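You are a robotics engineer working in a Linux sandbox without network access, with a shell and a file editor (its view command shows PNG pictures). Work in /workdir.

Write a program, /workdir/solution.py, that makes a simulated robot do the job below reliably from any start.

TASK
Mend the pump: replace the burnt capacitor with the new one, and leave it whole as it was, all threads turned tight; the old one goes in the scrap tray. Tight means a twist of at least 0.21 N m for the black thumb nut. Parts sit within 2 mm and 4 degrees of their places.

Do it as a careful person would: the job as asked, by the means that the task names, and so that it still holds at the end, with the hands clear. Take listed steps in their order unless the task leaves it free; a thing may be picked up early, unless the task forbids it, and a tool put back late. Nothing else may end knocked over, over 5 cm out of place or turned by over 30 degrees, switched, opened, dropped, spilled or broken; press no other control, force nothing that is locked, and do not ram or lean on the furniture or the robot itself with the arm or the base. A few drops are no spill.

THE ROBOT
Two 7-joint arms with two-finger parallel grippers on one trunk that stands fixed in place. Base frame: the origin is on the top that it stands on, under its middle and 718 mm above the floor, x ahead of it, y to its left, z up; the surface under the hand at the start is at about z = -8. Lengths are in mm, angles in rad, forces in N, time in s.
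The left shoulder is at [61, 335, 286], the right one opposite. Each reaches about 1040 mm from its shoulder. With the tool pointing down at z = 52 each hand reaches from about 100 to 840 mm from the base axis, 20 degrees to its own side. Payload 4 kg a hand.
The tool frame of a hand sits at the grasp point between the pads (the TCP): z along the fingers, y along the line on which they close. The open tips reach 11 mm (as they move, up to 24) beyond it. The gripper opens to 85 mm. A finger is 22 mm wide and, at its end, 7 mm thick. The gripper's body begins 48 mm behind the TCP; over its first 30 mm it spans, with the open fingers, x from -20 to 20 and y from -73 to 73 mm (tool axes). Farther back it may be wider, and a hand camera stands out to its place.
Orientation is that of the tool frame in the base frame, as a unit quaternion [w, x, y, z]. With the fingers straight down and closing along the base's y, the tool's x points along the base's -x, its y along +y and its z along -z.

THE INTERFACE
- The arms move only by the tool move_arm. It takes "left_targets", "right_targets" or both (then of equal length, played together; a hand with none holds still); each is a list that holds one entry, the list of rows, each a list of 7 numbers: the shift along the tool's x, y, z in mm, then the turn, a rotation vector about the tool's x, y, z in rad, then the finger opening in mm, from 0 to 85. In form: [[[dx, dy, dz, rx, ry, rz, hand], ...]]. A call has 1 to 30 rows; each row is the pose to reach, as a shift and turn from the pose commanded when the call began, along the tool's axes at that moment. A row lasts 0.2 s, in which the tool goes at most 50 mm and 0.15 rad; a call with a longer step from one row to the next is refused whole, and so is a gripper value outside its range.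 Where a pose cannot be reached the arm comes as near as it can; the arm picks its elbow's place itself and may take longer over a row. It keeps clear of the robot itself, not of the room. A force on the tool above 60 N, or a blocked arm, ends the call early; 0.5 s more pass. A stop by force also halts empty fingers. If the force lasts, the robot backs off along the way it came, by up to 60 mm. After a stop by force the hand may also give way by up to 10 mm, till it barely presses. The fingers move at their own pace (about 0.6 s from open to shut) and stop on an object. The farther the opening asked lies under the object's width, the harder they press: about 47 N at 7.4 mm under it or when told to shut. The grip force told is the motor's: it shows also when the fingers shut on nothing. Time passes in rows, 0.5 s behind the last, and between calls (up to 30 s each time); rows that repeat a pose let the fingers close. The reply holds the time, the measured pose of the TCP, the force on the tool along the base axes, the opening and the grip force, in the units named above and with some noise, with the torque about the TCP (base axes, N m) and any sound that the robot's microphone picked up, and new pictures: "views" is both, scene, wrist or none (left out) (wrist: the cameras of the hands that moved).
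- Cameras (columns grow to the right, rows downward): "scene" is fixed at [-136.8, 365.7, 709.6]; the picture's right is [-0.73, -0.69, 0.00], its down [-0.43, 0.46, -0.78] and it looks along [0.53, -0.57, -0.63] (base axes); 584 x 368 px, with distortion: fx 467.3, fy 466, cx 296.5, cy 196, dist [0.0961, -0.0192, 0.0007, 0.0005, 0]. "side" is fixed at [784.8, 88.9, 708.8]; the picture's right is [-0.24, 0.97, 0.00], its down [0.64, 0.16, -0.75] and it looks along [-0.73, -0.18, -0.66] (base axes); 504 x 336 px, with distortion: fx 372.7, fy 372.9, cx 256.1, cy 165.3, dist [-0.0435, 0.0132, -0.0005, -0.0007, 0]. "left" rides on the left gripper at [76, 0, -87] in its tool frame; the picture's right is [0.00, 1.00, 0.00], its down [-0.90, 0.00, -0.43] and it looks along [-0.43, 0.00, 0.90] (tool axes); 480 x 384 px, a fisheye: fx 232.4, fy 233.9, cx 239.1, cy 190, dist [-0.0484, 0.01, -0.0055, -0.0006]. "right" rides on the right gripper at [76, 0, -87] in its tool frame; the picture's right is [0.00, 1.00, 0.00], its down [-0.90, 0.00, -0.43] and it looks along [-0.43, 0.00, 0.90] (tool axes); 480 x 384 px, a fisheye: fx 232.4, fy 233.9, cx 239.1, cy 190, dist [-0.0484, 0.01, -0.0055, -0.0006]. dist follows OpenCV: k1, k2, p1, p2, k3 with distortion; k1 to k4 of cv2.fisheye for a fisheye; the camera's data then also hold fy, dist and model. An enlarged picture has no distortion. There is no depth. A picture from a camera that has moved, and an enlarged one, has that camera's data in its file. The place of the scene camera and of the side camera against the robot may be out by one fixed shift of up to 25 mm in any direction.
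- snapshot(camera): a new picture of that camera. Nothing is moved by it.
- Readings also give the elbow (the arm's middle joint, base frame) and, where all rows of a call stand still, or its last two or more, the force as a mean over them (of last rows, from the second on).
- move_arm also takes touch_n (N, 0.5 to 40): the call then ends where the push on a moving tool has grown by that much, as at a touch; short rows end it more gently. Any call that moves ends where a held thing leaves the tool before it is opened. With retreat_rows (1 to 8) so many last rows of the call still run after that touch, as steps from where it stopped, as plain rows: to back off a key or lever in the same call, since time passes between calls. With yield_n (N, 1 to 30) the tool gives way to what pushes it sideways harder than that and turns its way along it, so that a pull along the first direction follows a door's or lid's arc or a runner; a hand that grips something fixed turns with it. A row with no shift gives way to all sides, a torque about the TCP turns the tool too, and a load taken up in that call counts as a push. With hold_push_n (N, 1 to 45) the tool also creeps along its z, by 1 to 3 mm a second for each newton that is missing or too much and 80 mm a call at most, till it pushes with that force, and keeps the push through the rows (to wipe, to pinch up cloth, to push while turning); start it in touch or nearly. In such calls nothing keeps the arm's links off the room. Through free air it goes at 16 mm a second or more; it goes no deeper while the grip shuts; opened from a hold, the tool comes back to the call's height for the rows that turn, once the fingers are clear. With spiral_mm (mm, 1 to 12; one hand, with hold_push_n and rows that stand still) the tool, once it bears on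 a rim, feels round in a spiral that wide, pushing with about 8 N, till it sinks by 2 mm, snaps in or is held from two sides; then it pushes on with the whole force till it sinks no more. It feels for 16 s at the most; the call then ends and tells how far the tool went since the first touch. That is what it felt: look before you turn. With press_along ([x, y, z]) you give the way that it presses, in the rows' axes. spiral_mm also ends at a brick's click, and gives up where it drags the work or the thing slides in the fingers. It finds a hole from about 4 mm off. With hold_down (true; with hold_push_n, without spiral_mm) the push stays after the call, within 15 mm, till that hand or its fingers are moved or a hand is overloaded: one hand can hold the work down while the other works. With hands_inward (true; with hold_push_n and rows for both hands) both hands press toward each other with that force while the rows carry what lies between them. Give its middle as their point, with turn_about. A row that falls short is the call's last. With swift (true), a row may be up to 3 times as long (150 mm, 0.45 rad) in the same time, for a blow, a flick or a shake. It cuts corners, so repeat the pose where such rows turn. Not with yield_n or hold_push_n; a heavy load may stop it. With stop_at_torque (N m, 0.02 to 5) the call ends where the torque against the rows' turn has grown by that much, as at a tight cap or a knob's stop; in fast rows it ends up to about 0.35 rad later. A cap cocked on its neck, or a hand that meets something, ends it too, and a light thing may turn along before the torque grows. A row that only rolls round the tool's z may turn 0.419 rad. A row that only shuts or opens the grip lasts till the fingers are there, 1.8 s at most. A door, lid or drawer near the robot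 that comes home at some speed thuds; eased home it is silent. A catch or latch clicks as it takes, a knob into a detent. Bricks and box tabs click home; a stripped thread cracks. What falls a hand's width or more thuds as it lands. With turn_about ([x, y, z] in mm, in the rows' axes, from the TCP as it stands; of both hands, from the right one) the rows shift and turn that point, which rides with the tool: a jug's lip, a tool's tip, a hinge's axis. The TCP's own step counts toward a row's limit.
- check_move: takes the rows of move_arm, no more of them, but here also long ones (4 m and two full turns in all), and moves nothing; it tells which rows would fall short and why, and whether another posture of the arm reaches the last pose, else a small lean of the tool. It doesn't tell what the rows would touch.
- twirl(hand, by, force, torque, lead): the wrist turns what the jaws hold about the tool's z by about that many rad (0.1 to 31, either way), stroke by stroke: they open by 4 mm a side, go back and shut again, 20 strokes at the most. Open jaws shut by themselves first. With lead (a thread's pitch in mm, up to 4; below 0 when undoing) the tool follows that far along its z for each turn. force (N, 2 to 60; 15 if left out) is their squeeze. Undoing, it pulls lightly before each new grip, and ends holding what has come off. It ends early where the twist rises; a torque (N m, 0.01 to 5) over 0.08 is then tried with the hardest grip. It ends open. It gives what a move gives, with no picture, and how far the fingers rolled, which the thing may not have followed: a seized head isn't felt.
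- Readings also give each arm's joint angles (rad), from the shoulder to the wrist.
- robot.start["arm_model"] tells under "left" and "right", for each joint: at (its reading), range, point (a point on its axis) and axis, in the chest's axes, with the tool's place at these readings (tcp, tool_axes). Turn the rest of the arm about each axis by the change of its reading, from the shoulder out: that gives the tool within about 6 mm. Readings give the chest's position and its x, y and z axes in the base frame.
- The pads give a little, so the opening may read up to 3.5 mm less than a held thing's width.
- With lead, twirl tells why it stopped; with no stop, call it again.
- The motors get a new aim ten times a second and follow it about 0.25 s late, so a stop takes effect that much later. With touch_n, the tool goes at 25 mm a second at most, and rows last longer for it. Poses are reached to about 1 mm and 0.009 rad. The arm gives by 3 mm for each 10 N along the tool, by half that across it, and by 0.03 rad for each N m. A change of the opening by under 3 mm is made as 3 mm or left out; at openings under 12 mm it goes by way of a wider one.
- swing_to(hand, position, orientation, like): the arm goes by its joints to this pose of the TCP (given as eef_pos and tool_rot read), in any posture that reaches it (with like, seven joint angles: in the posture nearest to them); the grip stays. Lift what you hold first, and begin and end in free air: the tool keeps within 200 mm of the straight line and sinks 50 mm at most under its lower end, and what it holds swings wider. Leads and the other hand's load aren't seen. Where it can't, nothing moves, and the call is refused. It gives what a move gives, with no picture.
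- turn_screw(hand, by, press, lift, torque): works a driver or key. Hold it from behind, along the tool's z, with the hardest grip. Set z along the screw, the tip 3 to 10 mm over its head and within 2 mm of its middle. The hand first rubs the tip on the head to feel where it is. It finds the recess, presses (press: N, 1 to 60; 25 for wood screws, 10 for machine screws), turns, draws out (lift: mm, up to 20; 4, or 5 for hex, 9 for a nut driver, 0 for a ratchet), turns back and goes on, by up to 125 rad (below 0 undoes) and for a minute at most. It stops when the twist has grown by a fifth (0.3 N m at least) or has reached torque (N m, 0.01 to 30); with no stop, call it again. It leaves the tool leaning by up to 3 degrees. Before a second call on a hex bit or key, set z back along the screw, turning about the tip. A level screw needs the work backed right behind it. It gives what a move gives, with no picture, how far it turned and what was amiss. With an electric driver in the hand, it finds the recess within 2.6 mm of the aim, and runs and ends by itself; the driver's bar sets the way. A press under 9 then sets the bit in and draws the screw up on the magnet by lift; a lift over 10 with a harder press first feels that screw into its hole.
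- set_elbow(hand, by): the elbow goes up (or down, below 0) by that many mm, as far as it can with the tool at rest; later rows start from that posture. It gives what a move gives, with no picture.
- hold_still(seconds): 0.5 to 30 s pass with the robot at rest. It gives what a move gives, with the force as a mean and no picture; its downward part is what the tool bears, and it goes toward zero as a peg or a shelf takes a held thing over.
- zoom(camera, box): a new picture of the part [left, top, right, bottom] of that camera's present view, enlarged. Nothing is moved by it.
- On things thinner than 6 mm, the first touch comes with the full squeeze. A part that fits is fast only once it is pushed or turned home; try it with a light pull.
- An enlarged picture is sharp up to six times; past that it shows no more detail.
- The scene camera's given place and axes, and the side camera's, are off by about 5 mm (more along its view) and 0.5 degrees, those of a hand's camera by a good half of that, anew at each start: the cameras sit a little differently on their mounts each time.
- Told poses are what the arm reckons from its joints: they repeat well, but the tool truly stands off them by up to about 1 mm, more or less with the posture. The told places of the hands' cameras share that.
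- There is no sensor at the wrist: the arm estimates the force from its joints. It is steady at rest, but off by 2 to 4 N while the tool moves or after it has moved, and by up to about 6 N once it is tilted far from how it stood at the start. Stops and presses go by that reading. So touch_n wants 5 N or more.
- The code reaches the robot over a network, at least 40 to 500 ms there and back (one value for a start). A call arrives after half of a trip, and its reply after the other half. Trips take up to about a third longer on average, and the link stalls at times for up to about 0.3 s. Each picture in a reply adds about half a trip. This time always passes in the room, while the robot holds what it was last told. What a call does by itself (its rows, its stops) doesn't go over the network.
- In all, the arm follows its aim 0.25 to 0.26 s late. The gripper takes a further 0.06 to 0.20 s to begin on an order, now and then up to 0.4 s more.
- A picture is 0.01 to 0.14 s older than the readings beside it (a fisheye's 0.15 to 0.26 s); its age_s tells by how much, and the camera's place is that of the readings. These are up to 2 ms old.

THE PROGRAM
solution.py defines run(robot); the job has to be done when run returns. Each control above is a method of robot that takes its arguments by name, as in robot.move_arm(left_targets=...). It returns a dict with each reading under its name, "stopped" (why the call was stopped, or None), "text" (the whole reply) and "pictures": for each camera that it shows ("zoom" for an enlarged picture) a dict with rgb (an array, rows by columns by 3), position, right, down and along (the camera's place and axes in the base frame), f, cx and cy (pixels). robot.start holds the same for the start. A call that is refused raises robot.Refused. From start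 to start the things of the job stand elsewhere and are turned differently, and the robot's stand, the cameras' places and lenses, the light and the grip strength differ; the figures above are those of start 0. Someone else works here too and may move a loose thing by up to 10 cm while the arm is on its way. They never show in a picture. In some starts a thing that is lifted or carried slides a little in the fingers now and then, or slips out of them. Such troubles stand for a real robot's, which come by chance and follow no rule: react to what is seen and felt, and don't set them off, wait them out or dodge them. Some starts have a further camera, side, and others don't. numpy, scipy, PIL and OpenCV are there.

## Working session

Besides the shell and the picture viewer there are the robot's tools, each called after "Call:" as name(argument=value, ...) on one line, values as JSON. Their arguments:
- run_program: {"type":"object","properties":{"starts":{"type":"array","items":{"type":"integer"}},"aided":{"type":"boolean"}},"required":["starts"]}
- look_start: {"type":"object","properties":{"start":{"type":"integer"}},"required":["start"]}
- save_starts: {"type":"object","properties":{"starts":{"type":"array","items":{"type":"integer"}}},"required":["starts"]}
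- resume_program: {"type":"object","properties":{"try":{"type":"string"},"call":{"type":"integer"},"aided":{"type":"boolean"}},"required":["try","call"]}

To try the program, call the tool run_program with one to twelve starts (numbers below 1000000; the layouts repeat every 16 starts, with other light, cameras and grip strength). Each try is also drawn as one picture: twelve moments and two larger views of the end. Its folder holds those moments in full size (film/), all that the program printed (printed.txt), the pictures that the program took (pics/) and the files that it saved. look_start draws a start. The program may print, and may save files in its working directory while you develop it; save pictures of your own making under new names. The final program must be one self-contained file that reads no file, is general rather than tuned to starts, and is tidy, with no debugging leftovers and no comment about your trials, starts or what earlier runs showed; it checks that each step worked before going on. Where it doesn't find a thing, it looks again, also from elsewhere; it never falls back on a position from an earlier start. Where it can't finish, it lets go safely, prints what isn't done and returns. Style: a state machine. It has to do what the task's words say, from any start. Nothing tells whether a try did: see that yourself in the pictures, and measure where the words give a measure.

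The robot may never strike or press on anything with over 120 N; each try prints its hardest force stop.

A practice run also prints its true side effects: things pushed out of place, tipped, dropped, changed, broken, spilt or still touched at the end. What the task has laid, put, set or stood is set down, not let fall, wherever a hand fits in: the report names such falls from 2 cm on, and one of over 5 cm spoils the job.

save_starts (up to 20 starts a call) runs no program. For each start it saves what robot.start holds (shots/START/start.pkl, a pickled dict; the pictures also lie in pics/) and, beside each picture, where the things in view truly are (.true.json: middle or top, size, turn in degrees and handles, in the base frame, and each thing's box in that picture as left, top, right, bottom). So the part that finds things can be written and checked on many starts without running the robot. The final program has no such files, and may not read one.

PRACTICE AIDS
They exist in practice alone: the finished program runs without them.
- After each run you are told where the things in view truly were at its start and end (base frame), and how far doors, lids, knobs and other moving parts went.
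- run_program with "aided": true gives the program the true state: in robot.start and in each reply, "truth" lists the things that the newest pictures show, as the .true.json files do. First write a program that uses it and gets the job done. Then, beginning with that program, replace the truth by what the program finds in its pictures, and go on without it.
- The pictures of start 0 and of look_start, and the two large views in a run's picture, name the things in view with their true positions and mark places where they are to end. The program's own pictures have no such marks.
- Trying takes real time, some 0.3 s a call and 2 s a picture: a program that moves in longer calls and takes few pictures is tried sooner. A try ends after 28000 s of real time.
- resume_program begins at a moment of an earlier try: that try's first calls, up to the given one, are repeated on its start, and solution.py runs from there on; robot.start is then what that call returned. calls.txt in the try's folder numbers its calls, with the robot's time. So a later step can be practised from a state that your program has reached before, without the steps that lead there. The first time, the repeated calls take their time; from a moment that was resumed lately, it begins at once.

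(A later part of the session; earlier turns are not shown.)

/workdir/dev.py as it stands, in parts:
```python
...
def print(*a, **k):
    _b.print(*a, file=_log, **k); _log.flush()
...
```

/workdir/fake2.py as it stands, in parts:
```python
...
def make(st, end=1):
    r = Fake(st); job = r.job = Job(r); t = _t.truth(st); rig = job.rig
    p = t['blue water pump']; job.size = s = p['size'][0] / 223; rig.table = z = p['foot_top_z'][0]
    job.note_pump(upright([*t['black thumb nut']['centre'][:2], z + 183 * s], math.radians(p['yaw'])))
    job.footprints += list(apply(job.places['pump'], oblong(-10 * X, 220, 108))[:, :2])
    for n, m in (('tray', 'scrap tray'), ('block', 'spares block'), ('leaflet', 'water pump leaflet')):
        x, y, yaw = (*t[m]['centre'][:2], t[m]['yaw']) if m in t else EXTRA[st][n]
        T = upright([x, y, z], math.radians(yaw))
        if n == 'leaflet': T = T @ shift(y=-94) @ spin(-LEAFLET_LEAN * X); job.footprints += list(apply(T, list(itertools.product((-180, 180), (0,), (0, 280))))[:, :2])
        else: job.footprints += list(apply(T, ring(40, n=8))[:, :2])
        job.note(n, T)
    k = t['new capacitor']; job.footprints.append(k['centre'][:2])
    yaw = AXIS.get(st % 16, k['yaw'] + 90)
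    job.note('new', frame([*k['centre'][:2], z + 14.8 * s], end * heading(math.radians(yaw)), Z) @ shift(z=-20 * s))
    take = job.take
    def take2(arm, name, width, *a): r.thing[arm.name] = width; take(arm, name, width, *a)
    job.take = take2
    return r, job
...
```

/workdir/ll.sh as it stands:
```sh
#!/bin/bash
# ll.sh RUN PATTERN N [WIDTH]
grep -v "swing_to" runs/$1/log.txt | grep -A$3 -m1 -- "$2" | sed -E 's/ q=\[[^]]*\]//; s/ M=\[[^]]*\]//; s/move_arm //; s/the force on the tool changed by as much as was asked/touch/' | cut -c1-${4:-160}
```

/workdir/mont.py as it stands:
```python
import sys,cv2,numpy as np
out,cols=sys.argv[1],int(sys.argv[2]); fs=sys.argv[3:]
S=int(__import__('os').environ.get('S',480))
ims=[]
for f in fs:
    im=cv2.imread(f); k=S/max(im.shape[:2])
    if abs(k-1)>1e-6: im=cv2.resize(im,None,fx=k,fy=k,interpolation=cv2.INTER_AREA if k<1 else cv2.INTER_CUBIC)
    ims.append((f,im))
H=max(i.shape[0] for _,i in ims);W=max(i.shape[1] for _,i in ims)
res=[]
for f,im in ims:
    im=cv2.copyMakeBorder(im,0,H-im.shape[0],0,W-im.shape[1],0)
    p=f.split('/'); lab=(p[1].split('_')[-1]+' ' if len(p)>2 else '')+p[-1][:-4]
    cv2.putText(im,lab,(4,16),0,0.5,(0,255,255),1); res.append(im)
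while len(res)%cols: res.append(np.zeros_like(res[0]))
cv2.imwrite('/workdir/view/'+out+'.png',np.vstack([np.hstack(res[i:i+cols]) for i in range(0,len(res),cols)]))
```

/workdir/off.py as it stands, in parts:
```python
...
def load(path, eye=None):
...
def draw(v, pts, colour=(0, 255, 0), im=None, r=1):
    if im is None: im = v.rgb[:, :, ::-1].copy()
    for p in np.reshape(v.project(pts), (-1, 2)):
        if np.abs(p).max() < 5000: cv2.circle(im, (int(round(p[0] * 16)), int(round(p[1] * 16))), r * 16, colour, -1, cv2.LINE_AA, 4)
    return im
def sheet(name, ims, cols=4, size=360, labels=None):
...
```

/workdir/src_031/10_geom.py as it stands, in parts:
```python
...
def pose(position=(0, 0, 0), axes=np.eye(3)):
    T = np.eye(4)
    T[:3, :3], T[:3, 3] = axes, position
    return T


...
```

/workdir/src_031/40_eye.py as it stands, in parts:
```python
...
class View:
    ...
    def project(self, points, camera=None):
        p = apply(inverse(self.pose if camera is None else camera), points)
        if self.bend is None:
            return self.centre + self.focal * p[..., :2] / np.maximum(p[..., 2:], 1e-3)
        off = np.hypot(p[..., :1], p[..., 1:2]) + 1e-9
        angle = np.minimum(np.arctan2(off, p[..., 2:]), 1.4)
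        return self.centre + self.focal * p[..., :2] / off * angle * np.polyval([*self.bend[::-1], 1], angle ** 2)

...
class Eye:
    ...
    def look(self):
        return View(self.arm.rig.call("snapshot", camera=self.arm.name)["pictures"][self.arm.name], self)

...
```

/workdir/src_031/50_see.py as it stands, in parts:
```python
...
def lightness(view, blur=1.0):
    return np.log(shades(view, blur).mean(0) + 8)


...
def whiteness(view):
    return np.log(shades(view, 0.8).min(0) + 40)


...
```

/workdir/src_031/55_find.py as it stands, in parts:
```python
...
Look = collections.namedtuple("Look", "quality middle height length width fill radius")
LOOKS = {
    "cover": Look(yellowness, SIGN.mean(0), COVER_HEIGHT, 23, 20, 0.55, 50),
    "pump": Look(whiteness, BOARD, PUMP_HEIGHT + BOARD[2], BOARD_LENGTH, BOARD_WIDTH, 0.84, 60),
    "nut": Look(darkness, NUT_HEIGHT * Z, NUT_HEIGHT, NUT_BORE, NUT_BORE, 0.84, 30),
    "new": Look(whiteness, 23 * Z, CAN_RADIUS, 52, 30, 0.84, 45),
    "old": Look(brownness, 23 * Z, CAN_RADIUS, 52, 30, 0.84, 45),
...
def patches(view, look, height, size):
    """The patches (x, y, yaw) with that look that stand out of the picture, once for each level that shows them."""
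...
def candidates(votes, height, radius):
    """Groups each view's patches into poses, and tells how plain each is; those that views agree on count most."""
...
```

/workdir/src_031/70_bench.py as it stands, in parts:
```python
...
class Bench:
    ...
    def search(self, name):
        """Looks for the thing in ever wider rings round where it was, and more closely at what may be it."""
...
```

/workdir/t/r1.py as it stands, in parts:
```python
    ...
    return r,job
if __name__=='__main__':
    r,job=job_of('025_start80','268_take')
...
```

```bash
cd /workdir && grep -n "^==\|^!!" runs/031_start116/log.txt | head -24; ./ll.sh 031_start116 "== pick_new" 75
```

```text
1:== survey #0 t=0.0 main=left size=1.000 table=0.0 cpu=1
36:== measure #25 t=48.5 main=left size=1.000 table=-5.0 cpu=4
91:== unscrew #74 t=152.2 main=left size=1.094 table=-10.0 cpu=13
141:== park_nut #111 t=375.6 main=left size=1.094 table=-10.0 cpu=19
151:== take_cover #119 t=399.0 main=left size=1.094 table=-10.0 cpu=20
166:== park_cover #129 t=415.1 main=left size=1.094 table=-10.0 cpu=20
174:== pull_old #135 t=427.8 main=left size=1.094 table=-10.0 cpu=20
202:== scrap_old #158 t=478.0 main=left size=1.094 table=-10.0 cpu=21
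217:== check_tray #170 t=506.0 main=left size=1.094 table=-10.0 cpu=22
223:== pick_new #174 t=510.4 main=left size=1.094 table=-10.0 cpu=22
232:!! TROUBLE pick_new the right hand finds no room there ['pick_new', 'pick', 'ranked']
235:== recover #178 t=521.4 main=left size=1.094 table=-10.0 cpu=26
236:== pick_new #178 t=521.4 main=right size=1.094 table=-10.0 cpu=26
243:!! TROUBLE pick_new the new is not where it was ['pick_new', 'pick', 'see']
245:== recover #180 t=527.2 main=right size=1.094 table=-10.0 cpu=30
260:== pick_new #189 t=550.7 main=right size=1.094 table=-10.0 cpu=33
290:!! TROUBLE pick_new the new is not where it was ['pick_new', 'pick']
293:== recover #202 t=585.8 main=right size=1.094 table=-10.0 cpu=45
306:== pick_new #209 t=600.4 main=right size=1.094 table=-10.0 cpu=49
335:!! TROUBLE pick_new the new is not where it was ['pick_new', 'pick']
338:== recover #221 t=631.1 main=right size=1.094 table=-10.0 cpu=61
351:== pick_new #228 t=644.8 main=right size=1.094 table=-10.0 cpu=64
382:!! TROUBLE pick_new the new is not where it was ['pick_new', 'pick']
385:== recover #242 t=682.8 main=right size=1.094 table=-10.0 cpu=76
== pick_new #174 t=510.4 main=left size=1.094 table=-10.0 cpu=22
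  #175 left n=10  t=513.8 p=[380.1, 557.0, 419.8] F=[0.5, -0.9, -1.2] w=84.8/0.1 
  #176 right n=14  t=518.1 p=[417.2, -80.3, 266.7] F=[-0.9, 0.8, -0.3] w=85.1/0.1 
  #177 right n=13  t=521.4 p=[25.3, 99.2, 95.8] F=[-0.2, 0.5, 2.1] w=85.1/0.0 
  picture v178_pick_new_zr
    fit new 1 found 0.64 moved [15.89 -6.12 -0.85] turned [ 3.26  0.6  -0.  ]
    fit new 1 found 0.64 moved [ 0.03 -0.02  0.02] turned [ 0.01  0.06 -0.  ]
    blades 0.55 roll 71
    blades 0.14 roll 1
!! TROUBLE pick_new the right hand finds no room there ['pick_new', 'pick', 'ranked']
   place new [53.19 58.43  6.99] x [-0.01  0.    1.  ] z [-0.96  0.29 -0.01]
pick_new: the right hand finds no room there
== recover #178 t=521.4 main=left size=1.094 table=-10.0 cpu=26
== pick_new #178 t=521.4 main=right size=1.094 table=-10.0 cpu=26
  #179 right n=2  t=527.2 p=[61.0, 102.3, 140.1] F=[-0.5, -0.2, 0.7] w=85.1/0.0 
  picture v180_pick_new_zr
    fit new 1 found 0.29 moved [21.76 -3.15  0.59] turned [ 5.02 -0.44 -0.  ]
    fit new 1 found 0.42 moved [19.08 -4.11  0.02] turned [-0.03  0.29 -0.  ]
    blades 0.01 roll -47
    blades 0.11 roll -87
!! TROUBLE pick_new the new is not where it was ['pick_new', 'pick', 'see']
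pick_new: the new is not where it was
== recover #180 t=527.2 main=right size=1.094 table=-10.0 cpu=30
  #181 right n=11  t=533.7 p=[62.2, 86.2, 149.4] F=[-0.3, 1.5, -0.3] w=85.1/0.1 
  #183 right n=11  t=539.2 p=[67.1, 75.4, 156.6] F=[0.0, 0.3, -0.8] w=85.1/0.1 
  #184 right n=11  t=542.1 p=[69.3, 65.7, 166.6] F=[0.1, -0.3, 0.4] w=85.1/0.1 
  picture v186_recover_zr
  #187 right n=10  t=548.0 p=[63.8, 54.0, 219.4] F=[-1.4, 0.2, -0.5] w=85.1/0.1 
  #188 right n=10  t=550.7 p=[60.0, 44.0, 136.4] F=[-1.3, 0.1, 1.2] w=85.1/0.0 
  picture v189_recover_zr
    fit new 1 found 0.86 moved [1.99 0.75 0.83] turned [ 0.84  0.24 -0.  ]
    fit new 1 found 0.89 moved [0.04 0.03 0.21] turned [-0.01 -0.17 -0.  ]
    blades 0.65 roll 28
    blades 0.21 roll 73
   place new [91.82 52.86  8.24] x [ 0. -0.  1.] z [-0.98  0.21  0.  ]
== pick_new #189 t=550.7 main=right size=1.094 table=-10.0 cpu=33
  #190 right n=8  t=556.0 p=[69.3, 47.5, 202.3] F=[-1.8, 0.0, 0.5] w=85.1/0.2 
  #191 right n=8  t=558.3 p=[80.1, 51.0, 148.2] F=[-1.3, 1.5, 2.0] w=85.1/0.0 
  picture v192_pick_new_zr
    fit new 1 found 0.81 moved [ 1.25 -1.04  0.04] turned [-0.04 -0.07 -0.  ]
    fit new 1 found 0.81 moved [-0.   -0.01 -0.01] turned [-0.01  0.   -0.  ]
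    blades 0.26 roll 70
    blades 0.34 roll 29
  #193 right n=10  t=564.5 p=[75.7, 80.0, 60.1] F=[-0.6, 0.6, 2.0] w=78.4/0.0 
  picture v194_pick_new_zr
    fit new 1 found 0.87 moved [2.   0.35 0.45] turned [ 0.21 -0.42 -0.  ]
    fit new 1 found 0.89 moved [0.01 0.03 0.03] turned [-0.01  0.   -0.  ]
    blades 0.19 roll 80
    blades 0.35 roll 52
  #195 right n=10  t=570.2 p=[70.9, 78.5, 139.7] F=[-0.3, -0.2, 0.4] w=78.4/0.0 
  #196 right n=9  t=572.6 p=[66.7, 76.5, 139.4] F=[-1.3, 1.4, 1.1] w=78.4/0.1 
  #197 right n=9  t=575.1 p=[62.4, 73.9, 64.1] F=[0.1, -0.2, 0.9] w=78.4/0.1 
  picture v198_pick_new_zr
    fit new 1 found 0.88 moved [-1.01 -0.86  0.75] turned [-0.56  0.94 -0.  ]
    fit new 1 found 0.88 moved [-0.04 -0.03  0.14] turned [ 0.06 -0.2  -0.  ]
    blades 0.15 roll 61
    blades 0.53 roll 29
  #199 right n=10  t=580.9 p=[67.3, 75.9, 140.2] F=[-0.3, 0.4, -0.1] w=78.4/0.0 
  #200 right n=9  t=583.4 p=[71.8, 77.2, 139.9] F=[-0.3, 0.4, -0.1] w=78.4/0.0 
  #201 right n=9  t=585.8 p=[76.5, 78.4, 60.1] F=[-0.4, -1.2, 1.9] w=78.4/0.1 
  picture v202_pick_new_zr
    fit new 1 found 0.82 moved [2.32 1.32 0.48] turned [ 0.9  -0.44  0.  ]
    fit new 1 found 0.82 moved [0.05 0.1  0.08] turned [ 0.15 -0.11  0.  ]
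    blades 0.15 roll 87
    blades 0.32 roll 51
!! TROUBLE pick_new the new is not where it was ['pick_new', 'pick']
   place new [40.31 63.7   7.25] x [-0.01  0.    1.  ] z [ 0.98 -0.2   0.01]
pick_new: the new is not where it was
== recover #202 t=585.8 main=right size=1.094 table=-10.0 cpu=45
  #203 right n=5  t=590.6 p=[78.1, 88.1, 83.3] F=[-0.3, -1.5, -0.6] w=78.4/0.2 
  #204 right n=5  t=592.2 p=[80.7, 98.2, 105.9] F=[0.0, -0.7, 0.8] w=78.4/0.0 
  #205 right n=11  t=595.5 p=[99.3, 39.0, 167.6] F=[-1.0, 2.5, 0.6] w=85.1/0.1 
  picture v206_recover_zr
  #207 right n=7  t=598.2 p=[75.4, 43.6, 191.7] F=[-0.5, -0.7, 0.5] w=85.1/0.0 
  #208 right n=7  t=600.4 p=[58.4, 44.0, 136.4] F=[-0.8, 0.2, 0.4] w=85.1/0.1 
  picture v209_recover_zr
```

```bash
cd /workdir && S=330 python3 mont.py a 4 runs/031_start116/v{178,180,186,189,192,194,198,202}_*.png; grep "#279" runs/031_start90/log.txt | cut -c 150-600; grep -n "#27[2-8] " runs/031_start90/log.txt | sed -E 's/ q=\[[^]]*\]//' | cut -c1-200
```

```text
.4] F=[2.4, -1.6, 0.3] M=[0.13, 0.36, -0.26] w=0.0/30.3 heard: thud | fingers rolled: 2.269 | strokes: 2 | stopped: the grip shut on nothing
392:  #272 move_arm left n=20 {'touch_n': 6} t=771.6 p=[256.4, 4.6, 211.9] F=[1.0, -0.6, 2.8] M=[0.24, 0.19, -0.03] w=27.2/39.6 stopped in row 10 (left hand): the force on the tool changed by as much 
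393:  #273 move_arm left n=30 {'hold_push_n': 6.0} t=778.8 p=[255.3, 2.7, 211.8] F=[-1.0, 0.1, 6.8] M=[-0.02, 0.57, -0.22] w=27.2/39.3 
394:  #274 move_arm left n=5  t=780.6 p=[257.4, 3.8, 213.9] F=[2.1, 0.3, -1.2] M=[-0.06, 0.3, -0.24] w=27.2/39.9 
395:  #275 move_arm left n=3  t=781.9 p=[257.3, 3.4, 213.6] F=[1.6, 0.9, 8.5] M=[0.23, 0.4, -0.18] w=27.2/39.9 
396:  #276 move_arm left n=1  t=783.5 p=[257.4, 3.4, 213.6] F=[2.2, -0.8, -0.7] M=[0.14, 0.37, -0.15] w=43.1/0.0 
397:  #277 move_arm left n=1  t=784.5 p=[258.6, 4.6, 210.3] F=[0.7, -2.3, 0.3] M=[0.23, 0.04, -0.18] w=43.1/0.0 
398:  #278 move_arm left n=2  t=785.7 p=[257.8, 3.5, 213.0] F=[1.6, -1.3, 0.7] M=[0.07, 0.31, -0.35] w=43.1/0.1 
404:== tighten #278 t=785.7 main=left size=0.960 table=0.6 cpu=82
```

View /workdir/view/a.png

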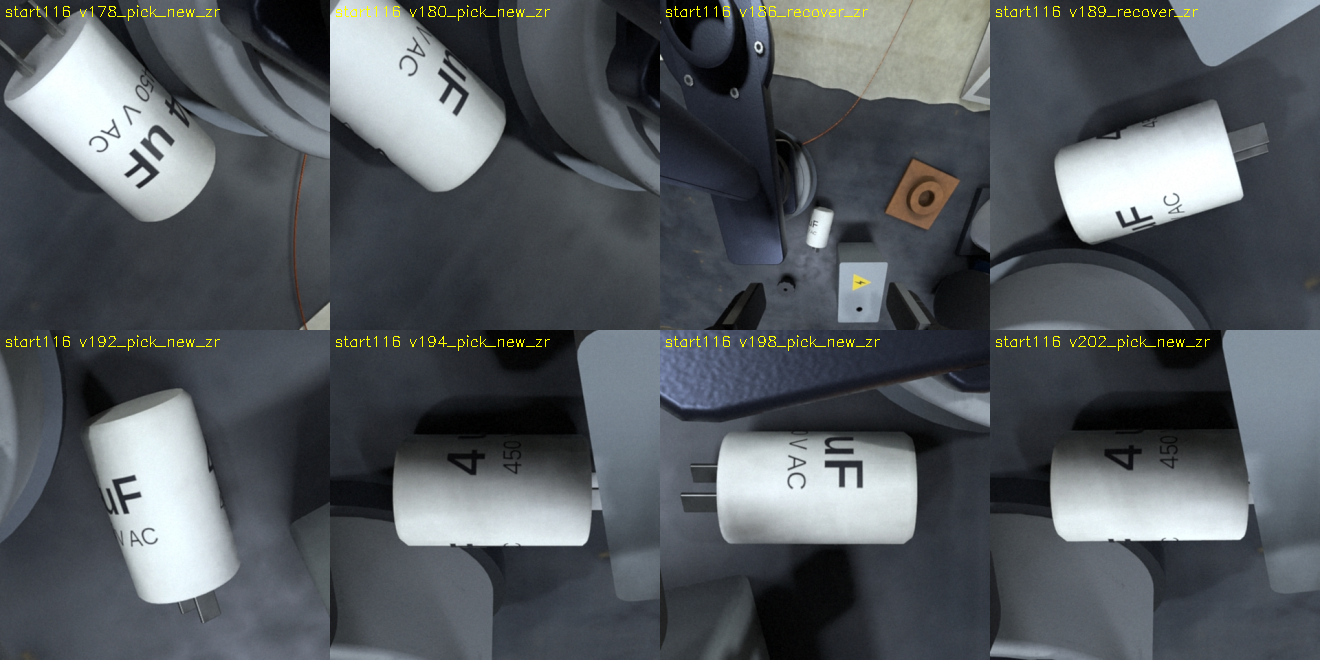

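```bash
cd /workdir && cat > t/n8.py <<'E'
import re,glob,sys
import numpy as np
def P(l): return np.array(eval(re.search(r' p=(\[[^]]*\])',l)[1]))
def F(l): return np.array(eval(re.search(r' F=(\[[^]]*\])',l)[1]))
np.set_printoptions(precision=1,suppress=True)
for f in sorted(glob.glob('runs/'+sys.argv[1]+'/log.txt')):
    L=open(f).read().split('\n')
    for i,l in enumerate(L):
        if "n=30 {'hold_push_n': 6.0}" in l:
            try:
                size=float(re.search(r'size=([\d.]+)',[x for x in L[:i] if x.startswith('== start_nut')][-1])[1])
                nz=[x for x in L[i:i+16] if 'place nut' in x][0]; cz=[x for x in L[i:i+16] if 'place cover' in x][0]
                g=lambda x: np.array(re.search(r'\[([^]]*)\]',x)[1].split(),float)
                d=g(nz)-g(cz)
                a,b,c,e=L[i-1],l,L[i+1],L[i+2]
                print(f[5:-8].ljust(13),'touch h %.1f'%(d[2]+P(a)[2]-P(e)[2]-9*size),'Fz %.1f'%F(a)[2],'turn',P(b)-P(a),'Fz %.1f'%F(b)[2],'tug %.1f'%(P(c)-P(b))[2],'Fz %.1f'%F(c)[2],'end',d[:2],'%.1f'%(d[2]-9*size))
            except Exception as ex: print(f,'?',ex)
E
python3 t/n8.py '0[23][0-9]_*'
```

```text
020_start28   touch h -2.7 Fz 0.0 turn [ 0.2  0.2 -0.9] Fz 6.3 tug 0.0 Fz -1.1 end [-0.6 -1. ] -3.6
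020_start33   touch h -1.5 Fz 1.6 turn [ 1.1 -0.6 -0.8] Fz 7.7 tug 0.1 Fz -1.1 end [2.7 0.1] -2.2
020_start36   touch h -2.4 Fz -0.2 turn [ 0.5 -1.8 -0.6] Fz 7.9 tug 0.0 Fz -7.2 end [ 1.6 -3.2] -3.0
020_start39   touch h 1.2 Fz -0.4 turn [-0.6  0.5 -2.7] Fz 6.2 tug 0.0 Fz -1.8 end [-0.7 -0.2] -1.5
020_start41   touch h -0.9 Fz -0.5 turn [-0.3  0.2 -2.4] Fz 7.2 tug 0.0 Fz -5.5 end [-0.1 -0. ] -3.3
020_start42   touch h -1.2 Fz 1.6 turn [-0.2 -0.2  0. ] Fz 9.3 tug 1.8 Fz 2.1 end [ 0.8 -0.4] -1.5
020_start43   touch h -1.9 Fz 2.7 turn [-1.1 -0.4 -0.9] Fz 5.7 tug 0.0 Fz -0.4 end [-1.  -1.9] -2.8
020_start44   touch h -1.8 Fz -1.1 turn [ 0.1 -0.1 -0.9] Fz 5.5 tug 0.1 Fz -2.2 end [-1.6  0.4] -2.7
020_start45   touch h -0.9 Fz 1.6 turn [ 0.3 -0.2  0. ] Fz 5.7 tug 2.2 Fz 0.3 end [-0.2 -0.6] -0.9
020_start46   touch h -1.3 Fz 0.5 turn [ 1.1  1.2 -0.7] Fz 7.2 tug 0.1 Fz 1.0 end [-0.2 -0.6] -2.0
020_start47   touch h -1.1 Fz -0.4 turn [-1.  -0.3 -2.8] Fz 6.1 tug 0.1 Fz -1.6 end [-2.   0.1] -3.9
020_start48   touch h -1.1 Fz -0.8 turn [-0.2  0.1 -0.7] Fz 4.7 tug 0.0 Fz -4.5 end [ 0.8 -0.9] -1.8
022_start49   touch h -0.1 Fz 2.7 turn [ 1.6 -0.5 -0.2] Fz 6.7 tug 0.4 Fz -0.2 end [ 2.5 -1.6] -1.1
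022_start50   touch h -1.7 Fz 1.2 turn [-1.2  0.1 -2.4] Fz 4.9 tug 0.0 Fz -3.4 end [-1.2  1. ] -4.1
022_start51   touch h -0.8 Fz 1.0 turn [-1.6 -0.1 -3.2] Fz 6.0 tug 0.0 Fz -3.2 end [-0.6  1. ] -4.0
022_start52   touch h -0.6 Fz 2.2 turn [-0.3 -0.3 -2.9] Fz 7.7 tug 0.0 Fz -7.8 end [-0.4 -1.3] -3.6
022_start53   touch h -1.5 Fz 0.9 turn [ 1.1 -0.6 -0.8] Fz 7.0 tug 0.1 Fz -5.5 end [1.4 0. ] -2.3
022_start54   touch h -1.1 Fz -1.3 turn [ 1.6 -0.7 -0.6] Fz 6.8 tug 0.0 Fz -2.8 end [ 1.2 -1.5] -1.7
022_start55   touch h 0.3 Fz 1.8 turn [ 0.3 -0.5 -0.1] Fz 4.8 tug 2.0 Fz 0.3 end [-0.4 -0.7] -0.7
022_start56   touch h -1.6 Fz 1.0 turn [ 1.5 -0.1 -1.1] Fz 8.9 tug 0.0 Fz -3.1 end [0.3 0.8] -2.7
022_start57   touch h -2.9 Fz 1.1 turn [-2.1  0.4 -0.5] Fz 5.1 tug 0.1 Fz -3.9 end [-2.5  0.6] -3.4
022_start58   touch h -1.3 Fz 1.4 turn [-1.2 -1.4 -0.8] Fz 4.5 tug 0.0 Fz -4.4 end [-1.7  0.1] -2.1
022_start59   touch h 0.6 Fz 0.8 turn [ 0.7  1.4 -2.6] Fz 6.0 tug 0.0 Fz -1.1 end [-0.9  0.3] -2.1
022_start64   touch h -0.9 Fz 0.5 turn [-0.1  0.  -0.9] Fz 7.9 tug 0.1 Fz -1.4 end [ 1.6 -0.8] -1.8
023_start60   touch h 0.0 Fz -1.3 turn [ 0.4 -0.2 -3.3] Fz 7.8 tug 0.0 Fz -0.4 end [-1.1  0.8] -3.4
023_start61   touch h 0.3 Fz 0.9 turn [ 1.8  1.4 -1.7] Fz 5.4 tug 0.0 Fz -4.1 end [ 0.6 -0.2] -1.4
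023_start62   touch h 0.0 Fz 0.6 turn [ 0.1  3.  -2.2] Fz 3.9 tug -0.1 Fz -2.7 end [-1.8  0.8] -2.3
023_start63   touch h -3.0 Fz 1.8 turn [ 1.6 -0.5 -0.6] Fz 6.1 tug 0.1 Fz -5.0 end [ 0.6 -0. ] -3.6
023_start65   touch h -1.6 Fz 1.4 turn [ 0.5 -0.2 -1. ] Fz 7.3 tug 0.2 Fz -3.8 end [ 1.2 -0.3] -2.5
023_start66   touch h 0.2 Fz -0.3 turn [ 0.9  1.1 -3.6] Fz 4.9 tug 0.1 Fz -3.3 end [-0.7  0.1] -3.4
023_start67   touch h -3.2 Fz -0.9 turn [-1.3 -0.2 -0.8] Fz 7.2 tug 0.1 Fz -4.8 end [-2.  0.] -3.9
023_start69   touch h -0.9 Fz 0.0 turn [ 0.7  0.1 -0.5] Fz 9.6 tug 0.1 Fz -3.6 end [0.7 0.9] -1.4
023_start70   touch h -1.5 Fz 3.4 turn [-0.3 -0.1 -0.7] Fz 6.6 tug 0.0 Fz -2.3 end [ 0.2 -0.1] -2.2
025_start100  touch h -1.4 Fz -0.3 turn [-0.3  0.9 -2.5] Fz 5.5 tug 0.0 Fz -4.8 end [0.5 0. ] -4.0
025_start104  touch h -2.8 Fz -2.4 turn [-0.6 -0.3 -0.9] Fz 7.6 tug 0.0 Fz -5.2 end [0.2 0.4] -3.7
025_start73   touch h -2.3 Fz 0.5 turn [ 0.8  0.5 -0.8] Fz 5.3 tug 0.1 Fz -3.5 end [-0.8 -0.9] -3.1
025_start74   touch h -0.9 Fz 2.2 turn [-0.7 -0.5 -0.7] Fz 7.2 tug 0.0 Fz -4.8 end [ 0.1 -0.1] -1.6
025_start75   touch h -1.8 Fz -0.4 turn [-1.6 -0.5 -0.5] Fz 7.6 tug 0.0 Fz 1.2 end [-1.5 -1.2] -2.3
025_start76   touch h -1.5 Fz 2.1 turn [-0.6  0.5 -2.7] Fz 7.8 tug 0.1 Fz -0.2 end [-0.3  0.3] -4.2
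025_start77   touch h -0.1 Fz 1.5 turn [-0.2 -0.5 -0.8] Fz 4.7 tug 0.0 Fz -4.3 end [ 0.1 -0.3] -0.9
025_start78   touch h 1.5 Fz 0.8 turn [ 0.  -0.1 -1. ] Fz 4.7 tug 0.0 Fz -2.7 end [-2.3 -1.6] 0.4
025_start79   touch h -0.8 Fz 1.1 turn [ 0.5 -0.7 -0.8] Fz 7.8 tug 0.0 Fz -3.1 end [ 0.4 -1.5] -1.6
025_start84   touch h -0.9 Fz 3.6 turn [ 0.9 -2.3 -2.5] Fz 8.0 tug 0.0 Fz -6.6 end [ 1.1 -1.7] -3.4
026_start73   touch h -8.1 Fz -0.3 turn [ 0.   0.2 -0.7] Fz 6.2 tug 0.1 Fz -3.6 end [-0.8 -1.4] -8.8
028_start80   touch h 1.1 Fz 2.1 turn [-1.2  1.  -1.7] Fz 4.1 tug 0.0 Fz -4.7 end [-2.3  1. ] -0.6
030_start73   touch h -2.8 Fz 0.0 turn [-1.6 -1.6 -0.4] Fz 5.7 tug 0.0 Fz -2.6 end [-1.2 -1.2] -3.2
031_start120  touch h -2.7 Fz -0.9 turn [-0.2  0.2 -0.8] Fz 2.2 tug 0.0 Fz -7.2 end [1.3 0.2] -3.5
031_start81   touch h -2.1 Fz 0.5 turn [ 1.7  0.1 -0.5] Fz 5.6 tug 0.0 Fz -4.2 end [ 1.9 -1.1] -2.6
031_start82   touch h -0.4 Fz 0.4 turn [-0.7 -1.5 -2.9] Fz 6.0 tug 0.1 Fz -2.5 end [-1.6 -1.3] -3.3
031_start83   touch h 0.0 Fz 2.6 turn [-1.4  0.  -3.2] Fz 8.2 tug 0.0 Fz -4.5 end [-1.5 -0.1] -3.2
031_start85   touch h -0.2 Fz -0.8 turn [ 0.  -1.9 -2.1] Fz 5.6 tug 0.2 Fz -7.9 end [ 1.1 -2.8] -2.3
031_start86   touch h -2.5 Fz 0.5 turn [ 1.4  0.  -0.7] Fz 5.2 tug 0.0 Fz -4.1 end [1.9 0.1] -3.2
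031_start87   touch h -1.9 Fz -1.3 turn [ 0.8  0.9 -1. ] Fz 9.2 tug 0.0 Fz -1.2 end [-0.5  0.5] -2.9
031_start89   touch h -0.2 Fz -0.5 turn [-0.2  0.7 -2.4] Fz 5.2 tug 0.0 Fz -4.7 end [-1.   0.5] -2.6
031_start90   touch h -0.7 Fz 2.8 turn [-1.1 -1.9 -0.1] Fz 6.8 tug 2.1 Fz -1.2 end [0.5 0.1] 1.0
031_start91   touch h -1.4 Fz -0.7 turn [ 3.1 -0.2 -0.1] Fz 5.9 tug 0.1 Fz -0.6 end [ 0.8 -0.6] -1.5
031_start96   touch h -0.7 Fz 0.9 turn [ 0.7 -0.2 -0.7] Fz 8.9 tug 0.1 Fz -4.2 end [ 0.9 -0.4] -1.4
```

```bash
cd /workdir && cat > t/n9.py <<'E'
import sys; sys.path.insert(0,'/workdir')
from off import *
ims=[];labs=[]; seen=[]
p=np.array([308,17,9.])
for f in sorted(glob.glob('runs/027_start73/v*recover*.png')):
    v=load(f)
    if int(f.split('/v')[-1][:3])<77: continue
    px=v.project(p)
    if (px>20).all() and (px<460).all() and all(np.linalg.norm(v.pose[:3,3]-s)>30 for s in seen):
        seen.append(v.pose[:3,3]); r=int(v.focal[0]*35/np.linalg.norm(v.pose[:3,3]-p))
        im=cv2.copyMakeBorder(v.rgb[:,:,::-1],200,200,200,200,0); x,y=(px+200).astype(int)
        ims.append(np.clip(im[y-r:y+r,x-r:x+r]*1.5,0,255).astype(np.uint8)); labs.append(f[17:21]+' r%d'%r)
sheet('a',ims[:24],8,160,labs)
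E
python3 t/n9.py; grep -h -B3 "fit nut" runs/0[23]*/log.txt | grep -A1 -E "picture v[0-9]+_(unscrew|tighten)" | grep "fit nut" | awk '{print $5}' | sort -n | head -30 | tr '\n' ' '
```

```text
0.08 0.08 0.09 0.09 0.09 0.10 0.10 0.10 0.16 0.18 0.42 0.43 0.49 0.50 0.50 0.51 0.52 0.52 0.53 0.53 0.53 0.54 0.54 0.55 0.56 0.56 0.56 0.56 0.56 0.57 
```

View /workdir/view/a.png

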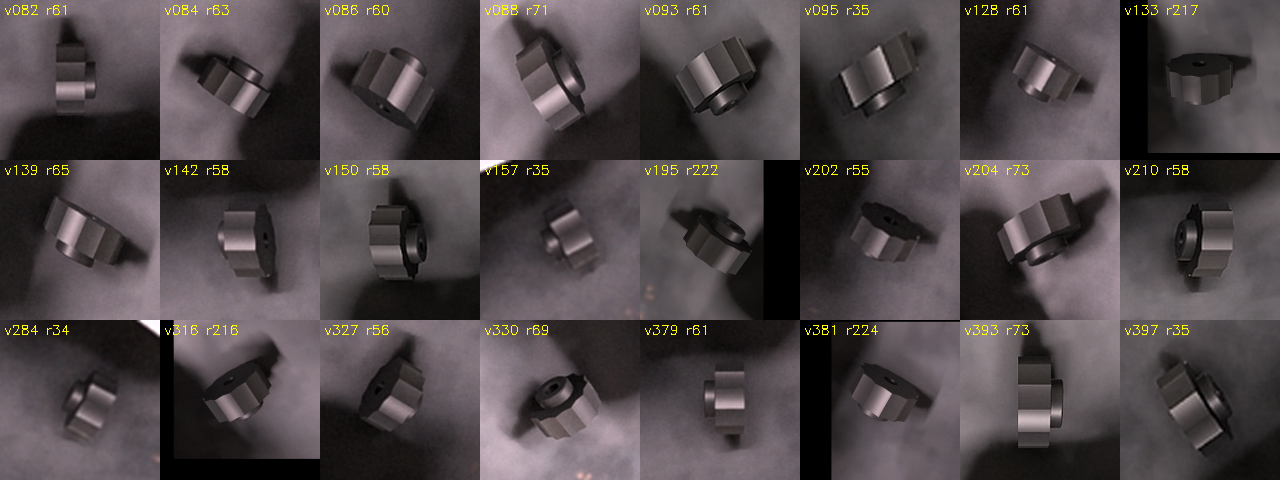

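```bash
cd /workdir && grep -l "the nut is not where" runs/*/log.txt; cat > t/n10.py <<'E'
import sys; sys.path.insert(0,'/workdir')
from off import *
import off
def sharpness(view):
    return K*np.log(cv2.GaussianBlur(np.abs(lightness(view, A) - lightness(view, B)), (0, 0), S) + E)
def cases():
    for run in sorted(glob.glob('runs/0[123]*')):
        seen=[]
        for f in sorted(glob.glob(run+'/v*recover*.png')):
            try: v=load(f)
            except Exception: continue
            t=getattr(v,'truth',{}).get('black thumb nut')
            if not t or 'nut' in (v.holds,v.other_holds): continue
            p=np.array(t['centre'],float)
            if p[2]>30: continue
            px=v.project(p); sc=v.focal[0]/np.linalg.norm(v.pose[:3,3]-p)
            if (px>40).all() and (px<440).all() and sc<3.5 and all(np.linalg.norm(v.pose[:3,3]-s)>30 for s in seen):
                seen.append(v.pose[:3,3]); yield f,v,p
C=list(cases()); print(len(C))
def test(look,label,show=False):
    hits=[];false=[]; ims=[];labs=[]
    for f,v,p in C:
        h=v.table+look.height
        c=[(T,w) for T,w in candidates([patches(v,look,h,v.size)],h,10.5) if w>1.5]
        ok=[w for T,w in c if np.linalg.norm((T[:3,3]-p)[:2])<12]
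        hits.append(bool(ok)); false.append(sum(w>(ok[0] if ok else 0) for T,w in c))
        if show:
            r=int(v.focal[0]*35/np.linalg.norm(v.pose[:3,3]-p)); im=cv2.copyMakeBorder(v.rgb[:,:,::-1],200,200,200,200,0); x,y=(v.project(p)+200).astype(int)
            if not ok: ims.append(np.clip(im[y-r:y+r,x-r:x+r]*1.5,0,255).astype(np.uint8)); labs.append(f[5:8]+f[14:21])
    edge=np.array(['027_' in f and int(f.split('/v')[-1][:3])>77 for f,_,_ in C]); hits=np.array(hits)
    print(label,'flat %d/%d edge %d/%d'%(hits[~edge].sum(),(~edge).sum(),hits[edge].sum(),edge.sum()),'false %.2f'%np.mean(false),flush=True)
    if show: sheet('a',ims[:40],8,160,labs)
if __name__=='__main__':
  test(LOOKS['nut'],'bore')
  for A,B,S,E,K,L,W in [(1,2,4,.003,.3,34,28),(1,2,4,.003,.3,36,31),(1,2,3,.003,.3,34,28),(1.2,2.4,5,.003,.3,36,31),(.8,1.6,4,.003,.3,34,28),(1,2,4,.003,.5,34,28)]:
    test(Look(sharpness,10*Z,10,L,W,0.8,30),(A,B,S,E,K,L,W))
E
OMP_NUM_THREADS=1 python3 t/n10.py
```

```text
runs/023_start71/log.txt
runs/026_start73/log.txt
runs/027_start73/log.txt
runs/030_start73/log.txt
94
bore flat 58/71 edge 0/23 false 0.43
(1, 2, 4, 0.003, 0.3, 34, 28) flat 48/71 edge 6/23 false 0.30
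(1, 2, 4, 0.003, 0.3, 36, 31) flat 52/71 edge 3/23 false 0.20
(1, 2, 3, 0.003, 0.3, 34, 28) flat 35/71 edge 3/23 false 0.35
(1.2, 2.4, 5, 0.003, 0.3, 36, 31) flat 52/71 edge 6/23 false 0.28
(0.8, 1.6, 4, 0.003, 0.3, 34, 28) flat 46/71 edge 6/23 false 0.28
(1, 2, 4, 0.003, 0.5, 34, 28) flat 52/71 edge 7/23 false 0.34
```

```bash
cd /workdir && cat > t/n11.py <<'E'
import sys; sys.path.insert(0,'/workdir/t')
from n10 import *
def mk(A,B,S,E,K,R):
    def q(view):
        e=np.abs(lightness(view, A) - lightness(view, B))
        e=np.tanh(e/E)
        return K*(cv2.GaussianBlur(e,(0,0),S)-R*cv2.GaussianBlur(e,(0,0),2*S))
    return q
for A,B,S,E,K,R,L,W in [(1,2,10,.05,3,0,28,24),(1,2,10,.05,5,1,24,21),(1,2,14,.05,5,0,32,28),(1,2,14,.05,8,1,26,23),(1,2,14,.1,12,1,26,23),(1,2,14,.03,8,1,26,23),(1,2,18,.05,12,1,28,25),(1.4,2.8,14,.08,8,1,26,23)]:
    test(Look(mk(A,B,S,E,K,R),10*Z,10,L,W,0.8,30),(A,B,S,E,K,R,L,W))
E
OMP_NUM_THREADS=1 python3 t/n11.py
```

```text
94
(1, 2, 10, 0.05, 3, 0, 28, 24) flat 52/71 edge 5/23 false 0.51
(1, 2, 10, 0.05, 5, 1, 24, 21) flat 40/71 edge 2/23 false 0.63
(1, 2, 14, 0.05, 5, 0, 32, 28) flat 44/71 edge 9/23 false 0.72
(1, 2, 14, 0.05, 8, 1, 26, 23) flat 48/71 edge 5/23 false 0.88
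(1, 2, 14, 0.1, 12, 1, 26, 23) flat 50/71 edge 9/23 false 0.90
(1, 2, 14, 0.03, 8, 1, 26, 23) flat 49/71 edge 4/23 false 1.01
(1, 2, 18, 0.05, 12, 1, 28, 25) flat 45/71 edge 11/23 false 1.06
(1.4, 2.8, 14, 0.08, 8, 1, 26, 23) flat 47/71 edge 6/23 false 0.84
```

```bash
cd /workdir && cat > t/n12.py <<'E'
import sys; sys.path.insert(0,'/workdir/t')
from n10 import *
ims=[];labs=[]
for f,v,p in [c for c in C if '027_' in c[0] and int(c[0].split('/v')[-1][:3])>77][:12:2]:
    e=np.abs(lightness(v,1)-lightness(v,2)); q=cv2.GaussianBlur(np.tanh(e/.1),(0,0),14)
    ims+=[draw(v,p[None],r=2),cv2.applyColorMap(np.clip(q*1200,0,255).astype(np.uint8),cv2.COLORMAP_JET)]
sheet('a',ims,4,300)
E
OMP_NUM_THREADS=1 python3 t/n12.py
```

```text
94
```

View /workdir/view/a.png

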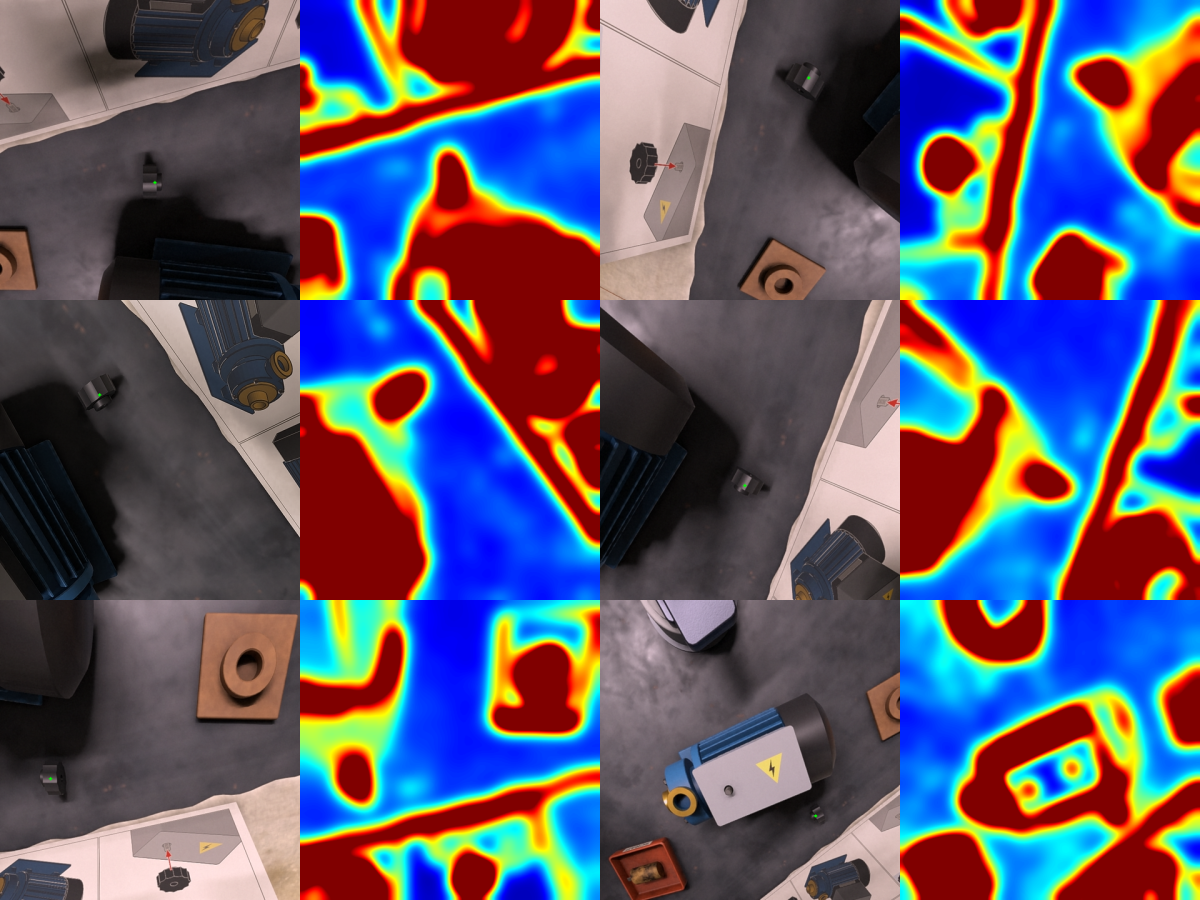

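```bash
cd /workdir && cat > t/n11.py <<'E'
import sys; sys.path.insert(0,'/workdir/t')
from n10 import *
def mk(A,S,E,K,O):
    def q(view):
        e=ndimage.gaussian_laplace(np.log(view.rgb.mean(2)+O),A)*A*A
        return K*cv2.GaussianBlur(e**2/(e**2+E*E),(0,0),S)
    return q
for a in [(1.5,10,.04,4,40,28,19),(1.5,10,.02,3,40,28,19),(1.5,8,.03,4,40,28,19),(1.5,8,.03,4,40,32,21),(1.5,12,.03,5,40,30,21),(2,10,.03,4,40,30,21),(1.2,10,.03,5,40,30,21),(1.5,10,.02,4,80,30,21),(1.5,10,.04,4,20,30,21),(1.5,10,.03,4,40,32,23),(1.5,10,.03,4,40,35,26)]:
    test(Look(mk(*a[:5]),10*Z,12,*a[5:],0.8,30),a)
E
OMP_NUM_THREADS=1 python3 t/n11.py
```

```text
94
(1.5, 10, 0.04, 4, 40, 28, 19) flat 38/71 edge 23/23 false 0.99
(1.5, 10, 0.02, 3, 40, 28, 19) flat 23/71 edge 18/23 false 1.12
(1.5, 8, 0.03, 4, 40, 28, 19) flat 46/71 edge 17/23 false 1.09
(1.5, 8, 0.03, 4, 40, 32, 21) flat 48/71 edge 23/23 false 0.90
(1.5, 12, 0.03, 5, 40, 30, 21) flat 39/71 edge 23/23 false 1.18
(2, 10, 0.03, 4, 40, 30, 21) flat 41/71 edge 22/23 false 1.15
(1.2, 10, 0.03, 5, 40, 30, 21) flat 51/71 edge 23/23 false 0.78
(1.5, 10, 0.02, 4, 80, 30, 21) flat 46/71 edge 23/23 false 0.95
(1.5, 10, 0.04, 4, 20, 30, 21) flat 46/71 edge 22/23 false 0.90
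(1.5, 10, 0.03, 4, 40, 32, 23) flat 52/71 edge 23/23 false 0.69
(1.5, 10, 0.03, 4, 40, 35, 26) flat 53/71 edge 23/23 false 0.53
```

```bash
cd /workdir && cat > t/n11.py <<'E'
import sys; sys.path.insert(0,'/workdir/t')
from n10 import *
def mk(A,S,E,K):
    def q(view):
        e=ndimage.gaussian_laplace(whiteness(view),A)**2
        return K*cv2.GaussianBlur(e/(e+E),(0,0),S)
    return q
for a in [(1.2,10,2e-4,4,35,26),(1.2,10,2e-4,4,38,29),(1,8,3e-4,4,36,28),(1,10,3e-4,5,36,27),(1,9,2e-4,5,36,27)]:
    test(Look(mk(*a[:4]),10*Z,12,*a[4:],0.8,30),a,True)
E
OMP_NUM_THREADS=1 python3 t/n11.py
```

```text
94
(1.2, 10, 0.0002, 4, 35, 26) flat 53/71 edge 23/23 false 0.57
(1.2, 10, 0.0002, 4, 38, 29) flat 52/71 edge 23/23 false 0.63
(1, 8, 0.0003, 4, 36, 28) flat 56/71 edge 23/23 false 0.44
(1, 10, 0.0003, 5, 36, 27) flat 55/71 edge 23/23 false 0.54
(1, 9, 0.0002, 5, 36, 27) flat 53/71 edge 23/23 false 0.61
```

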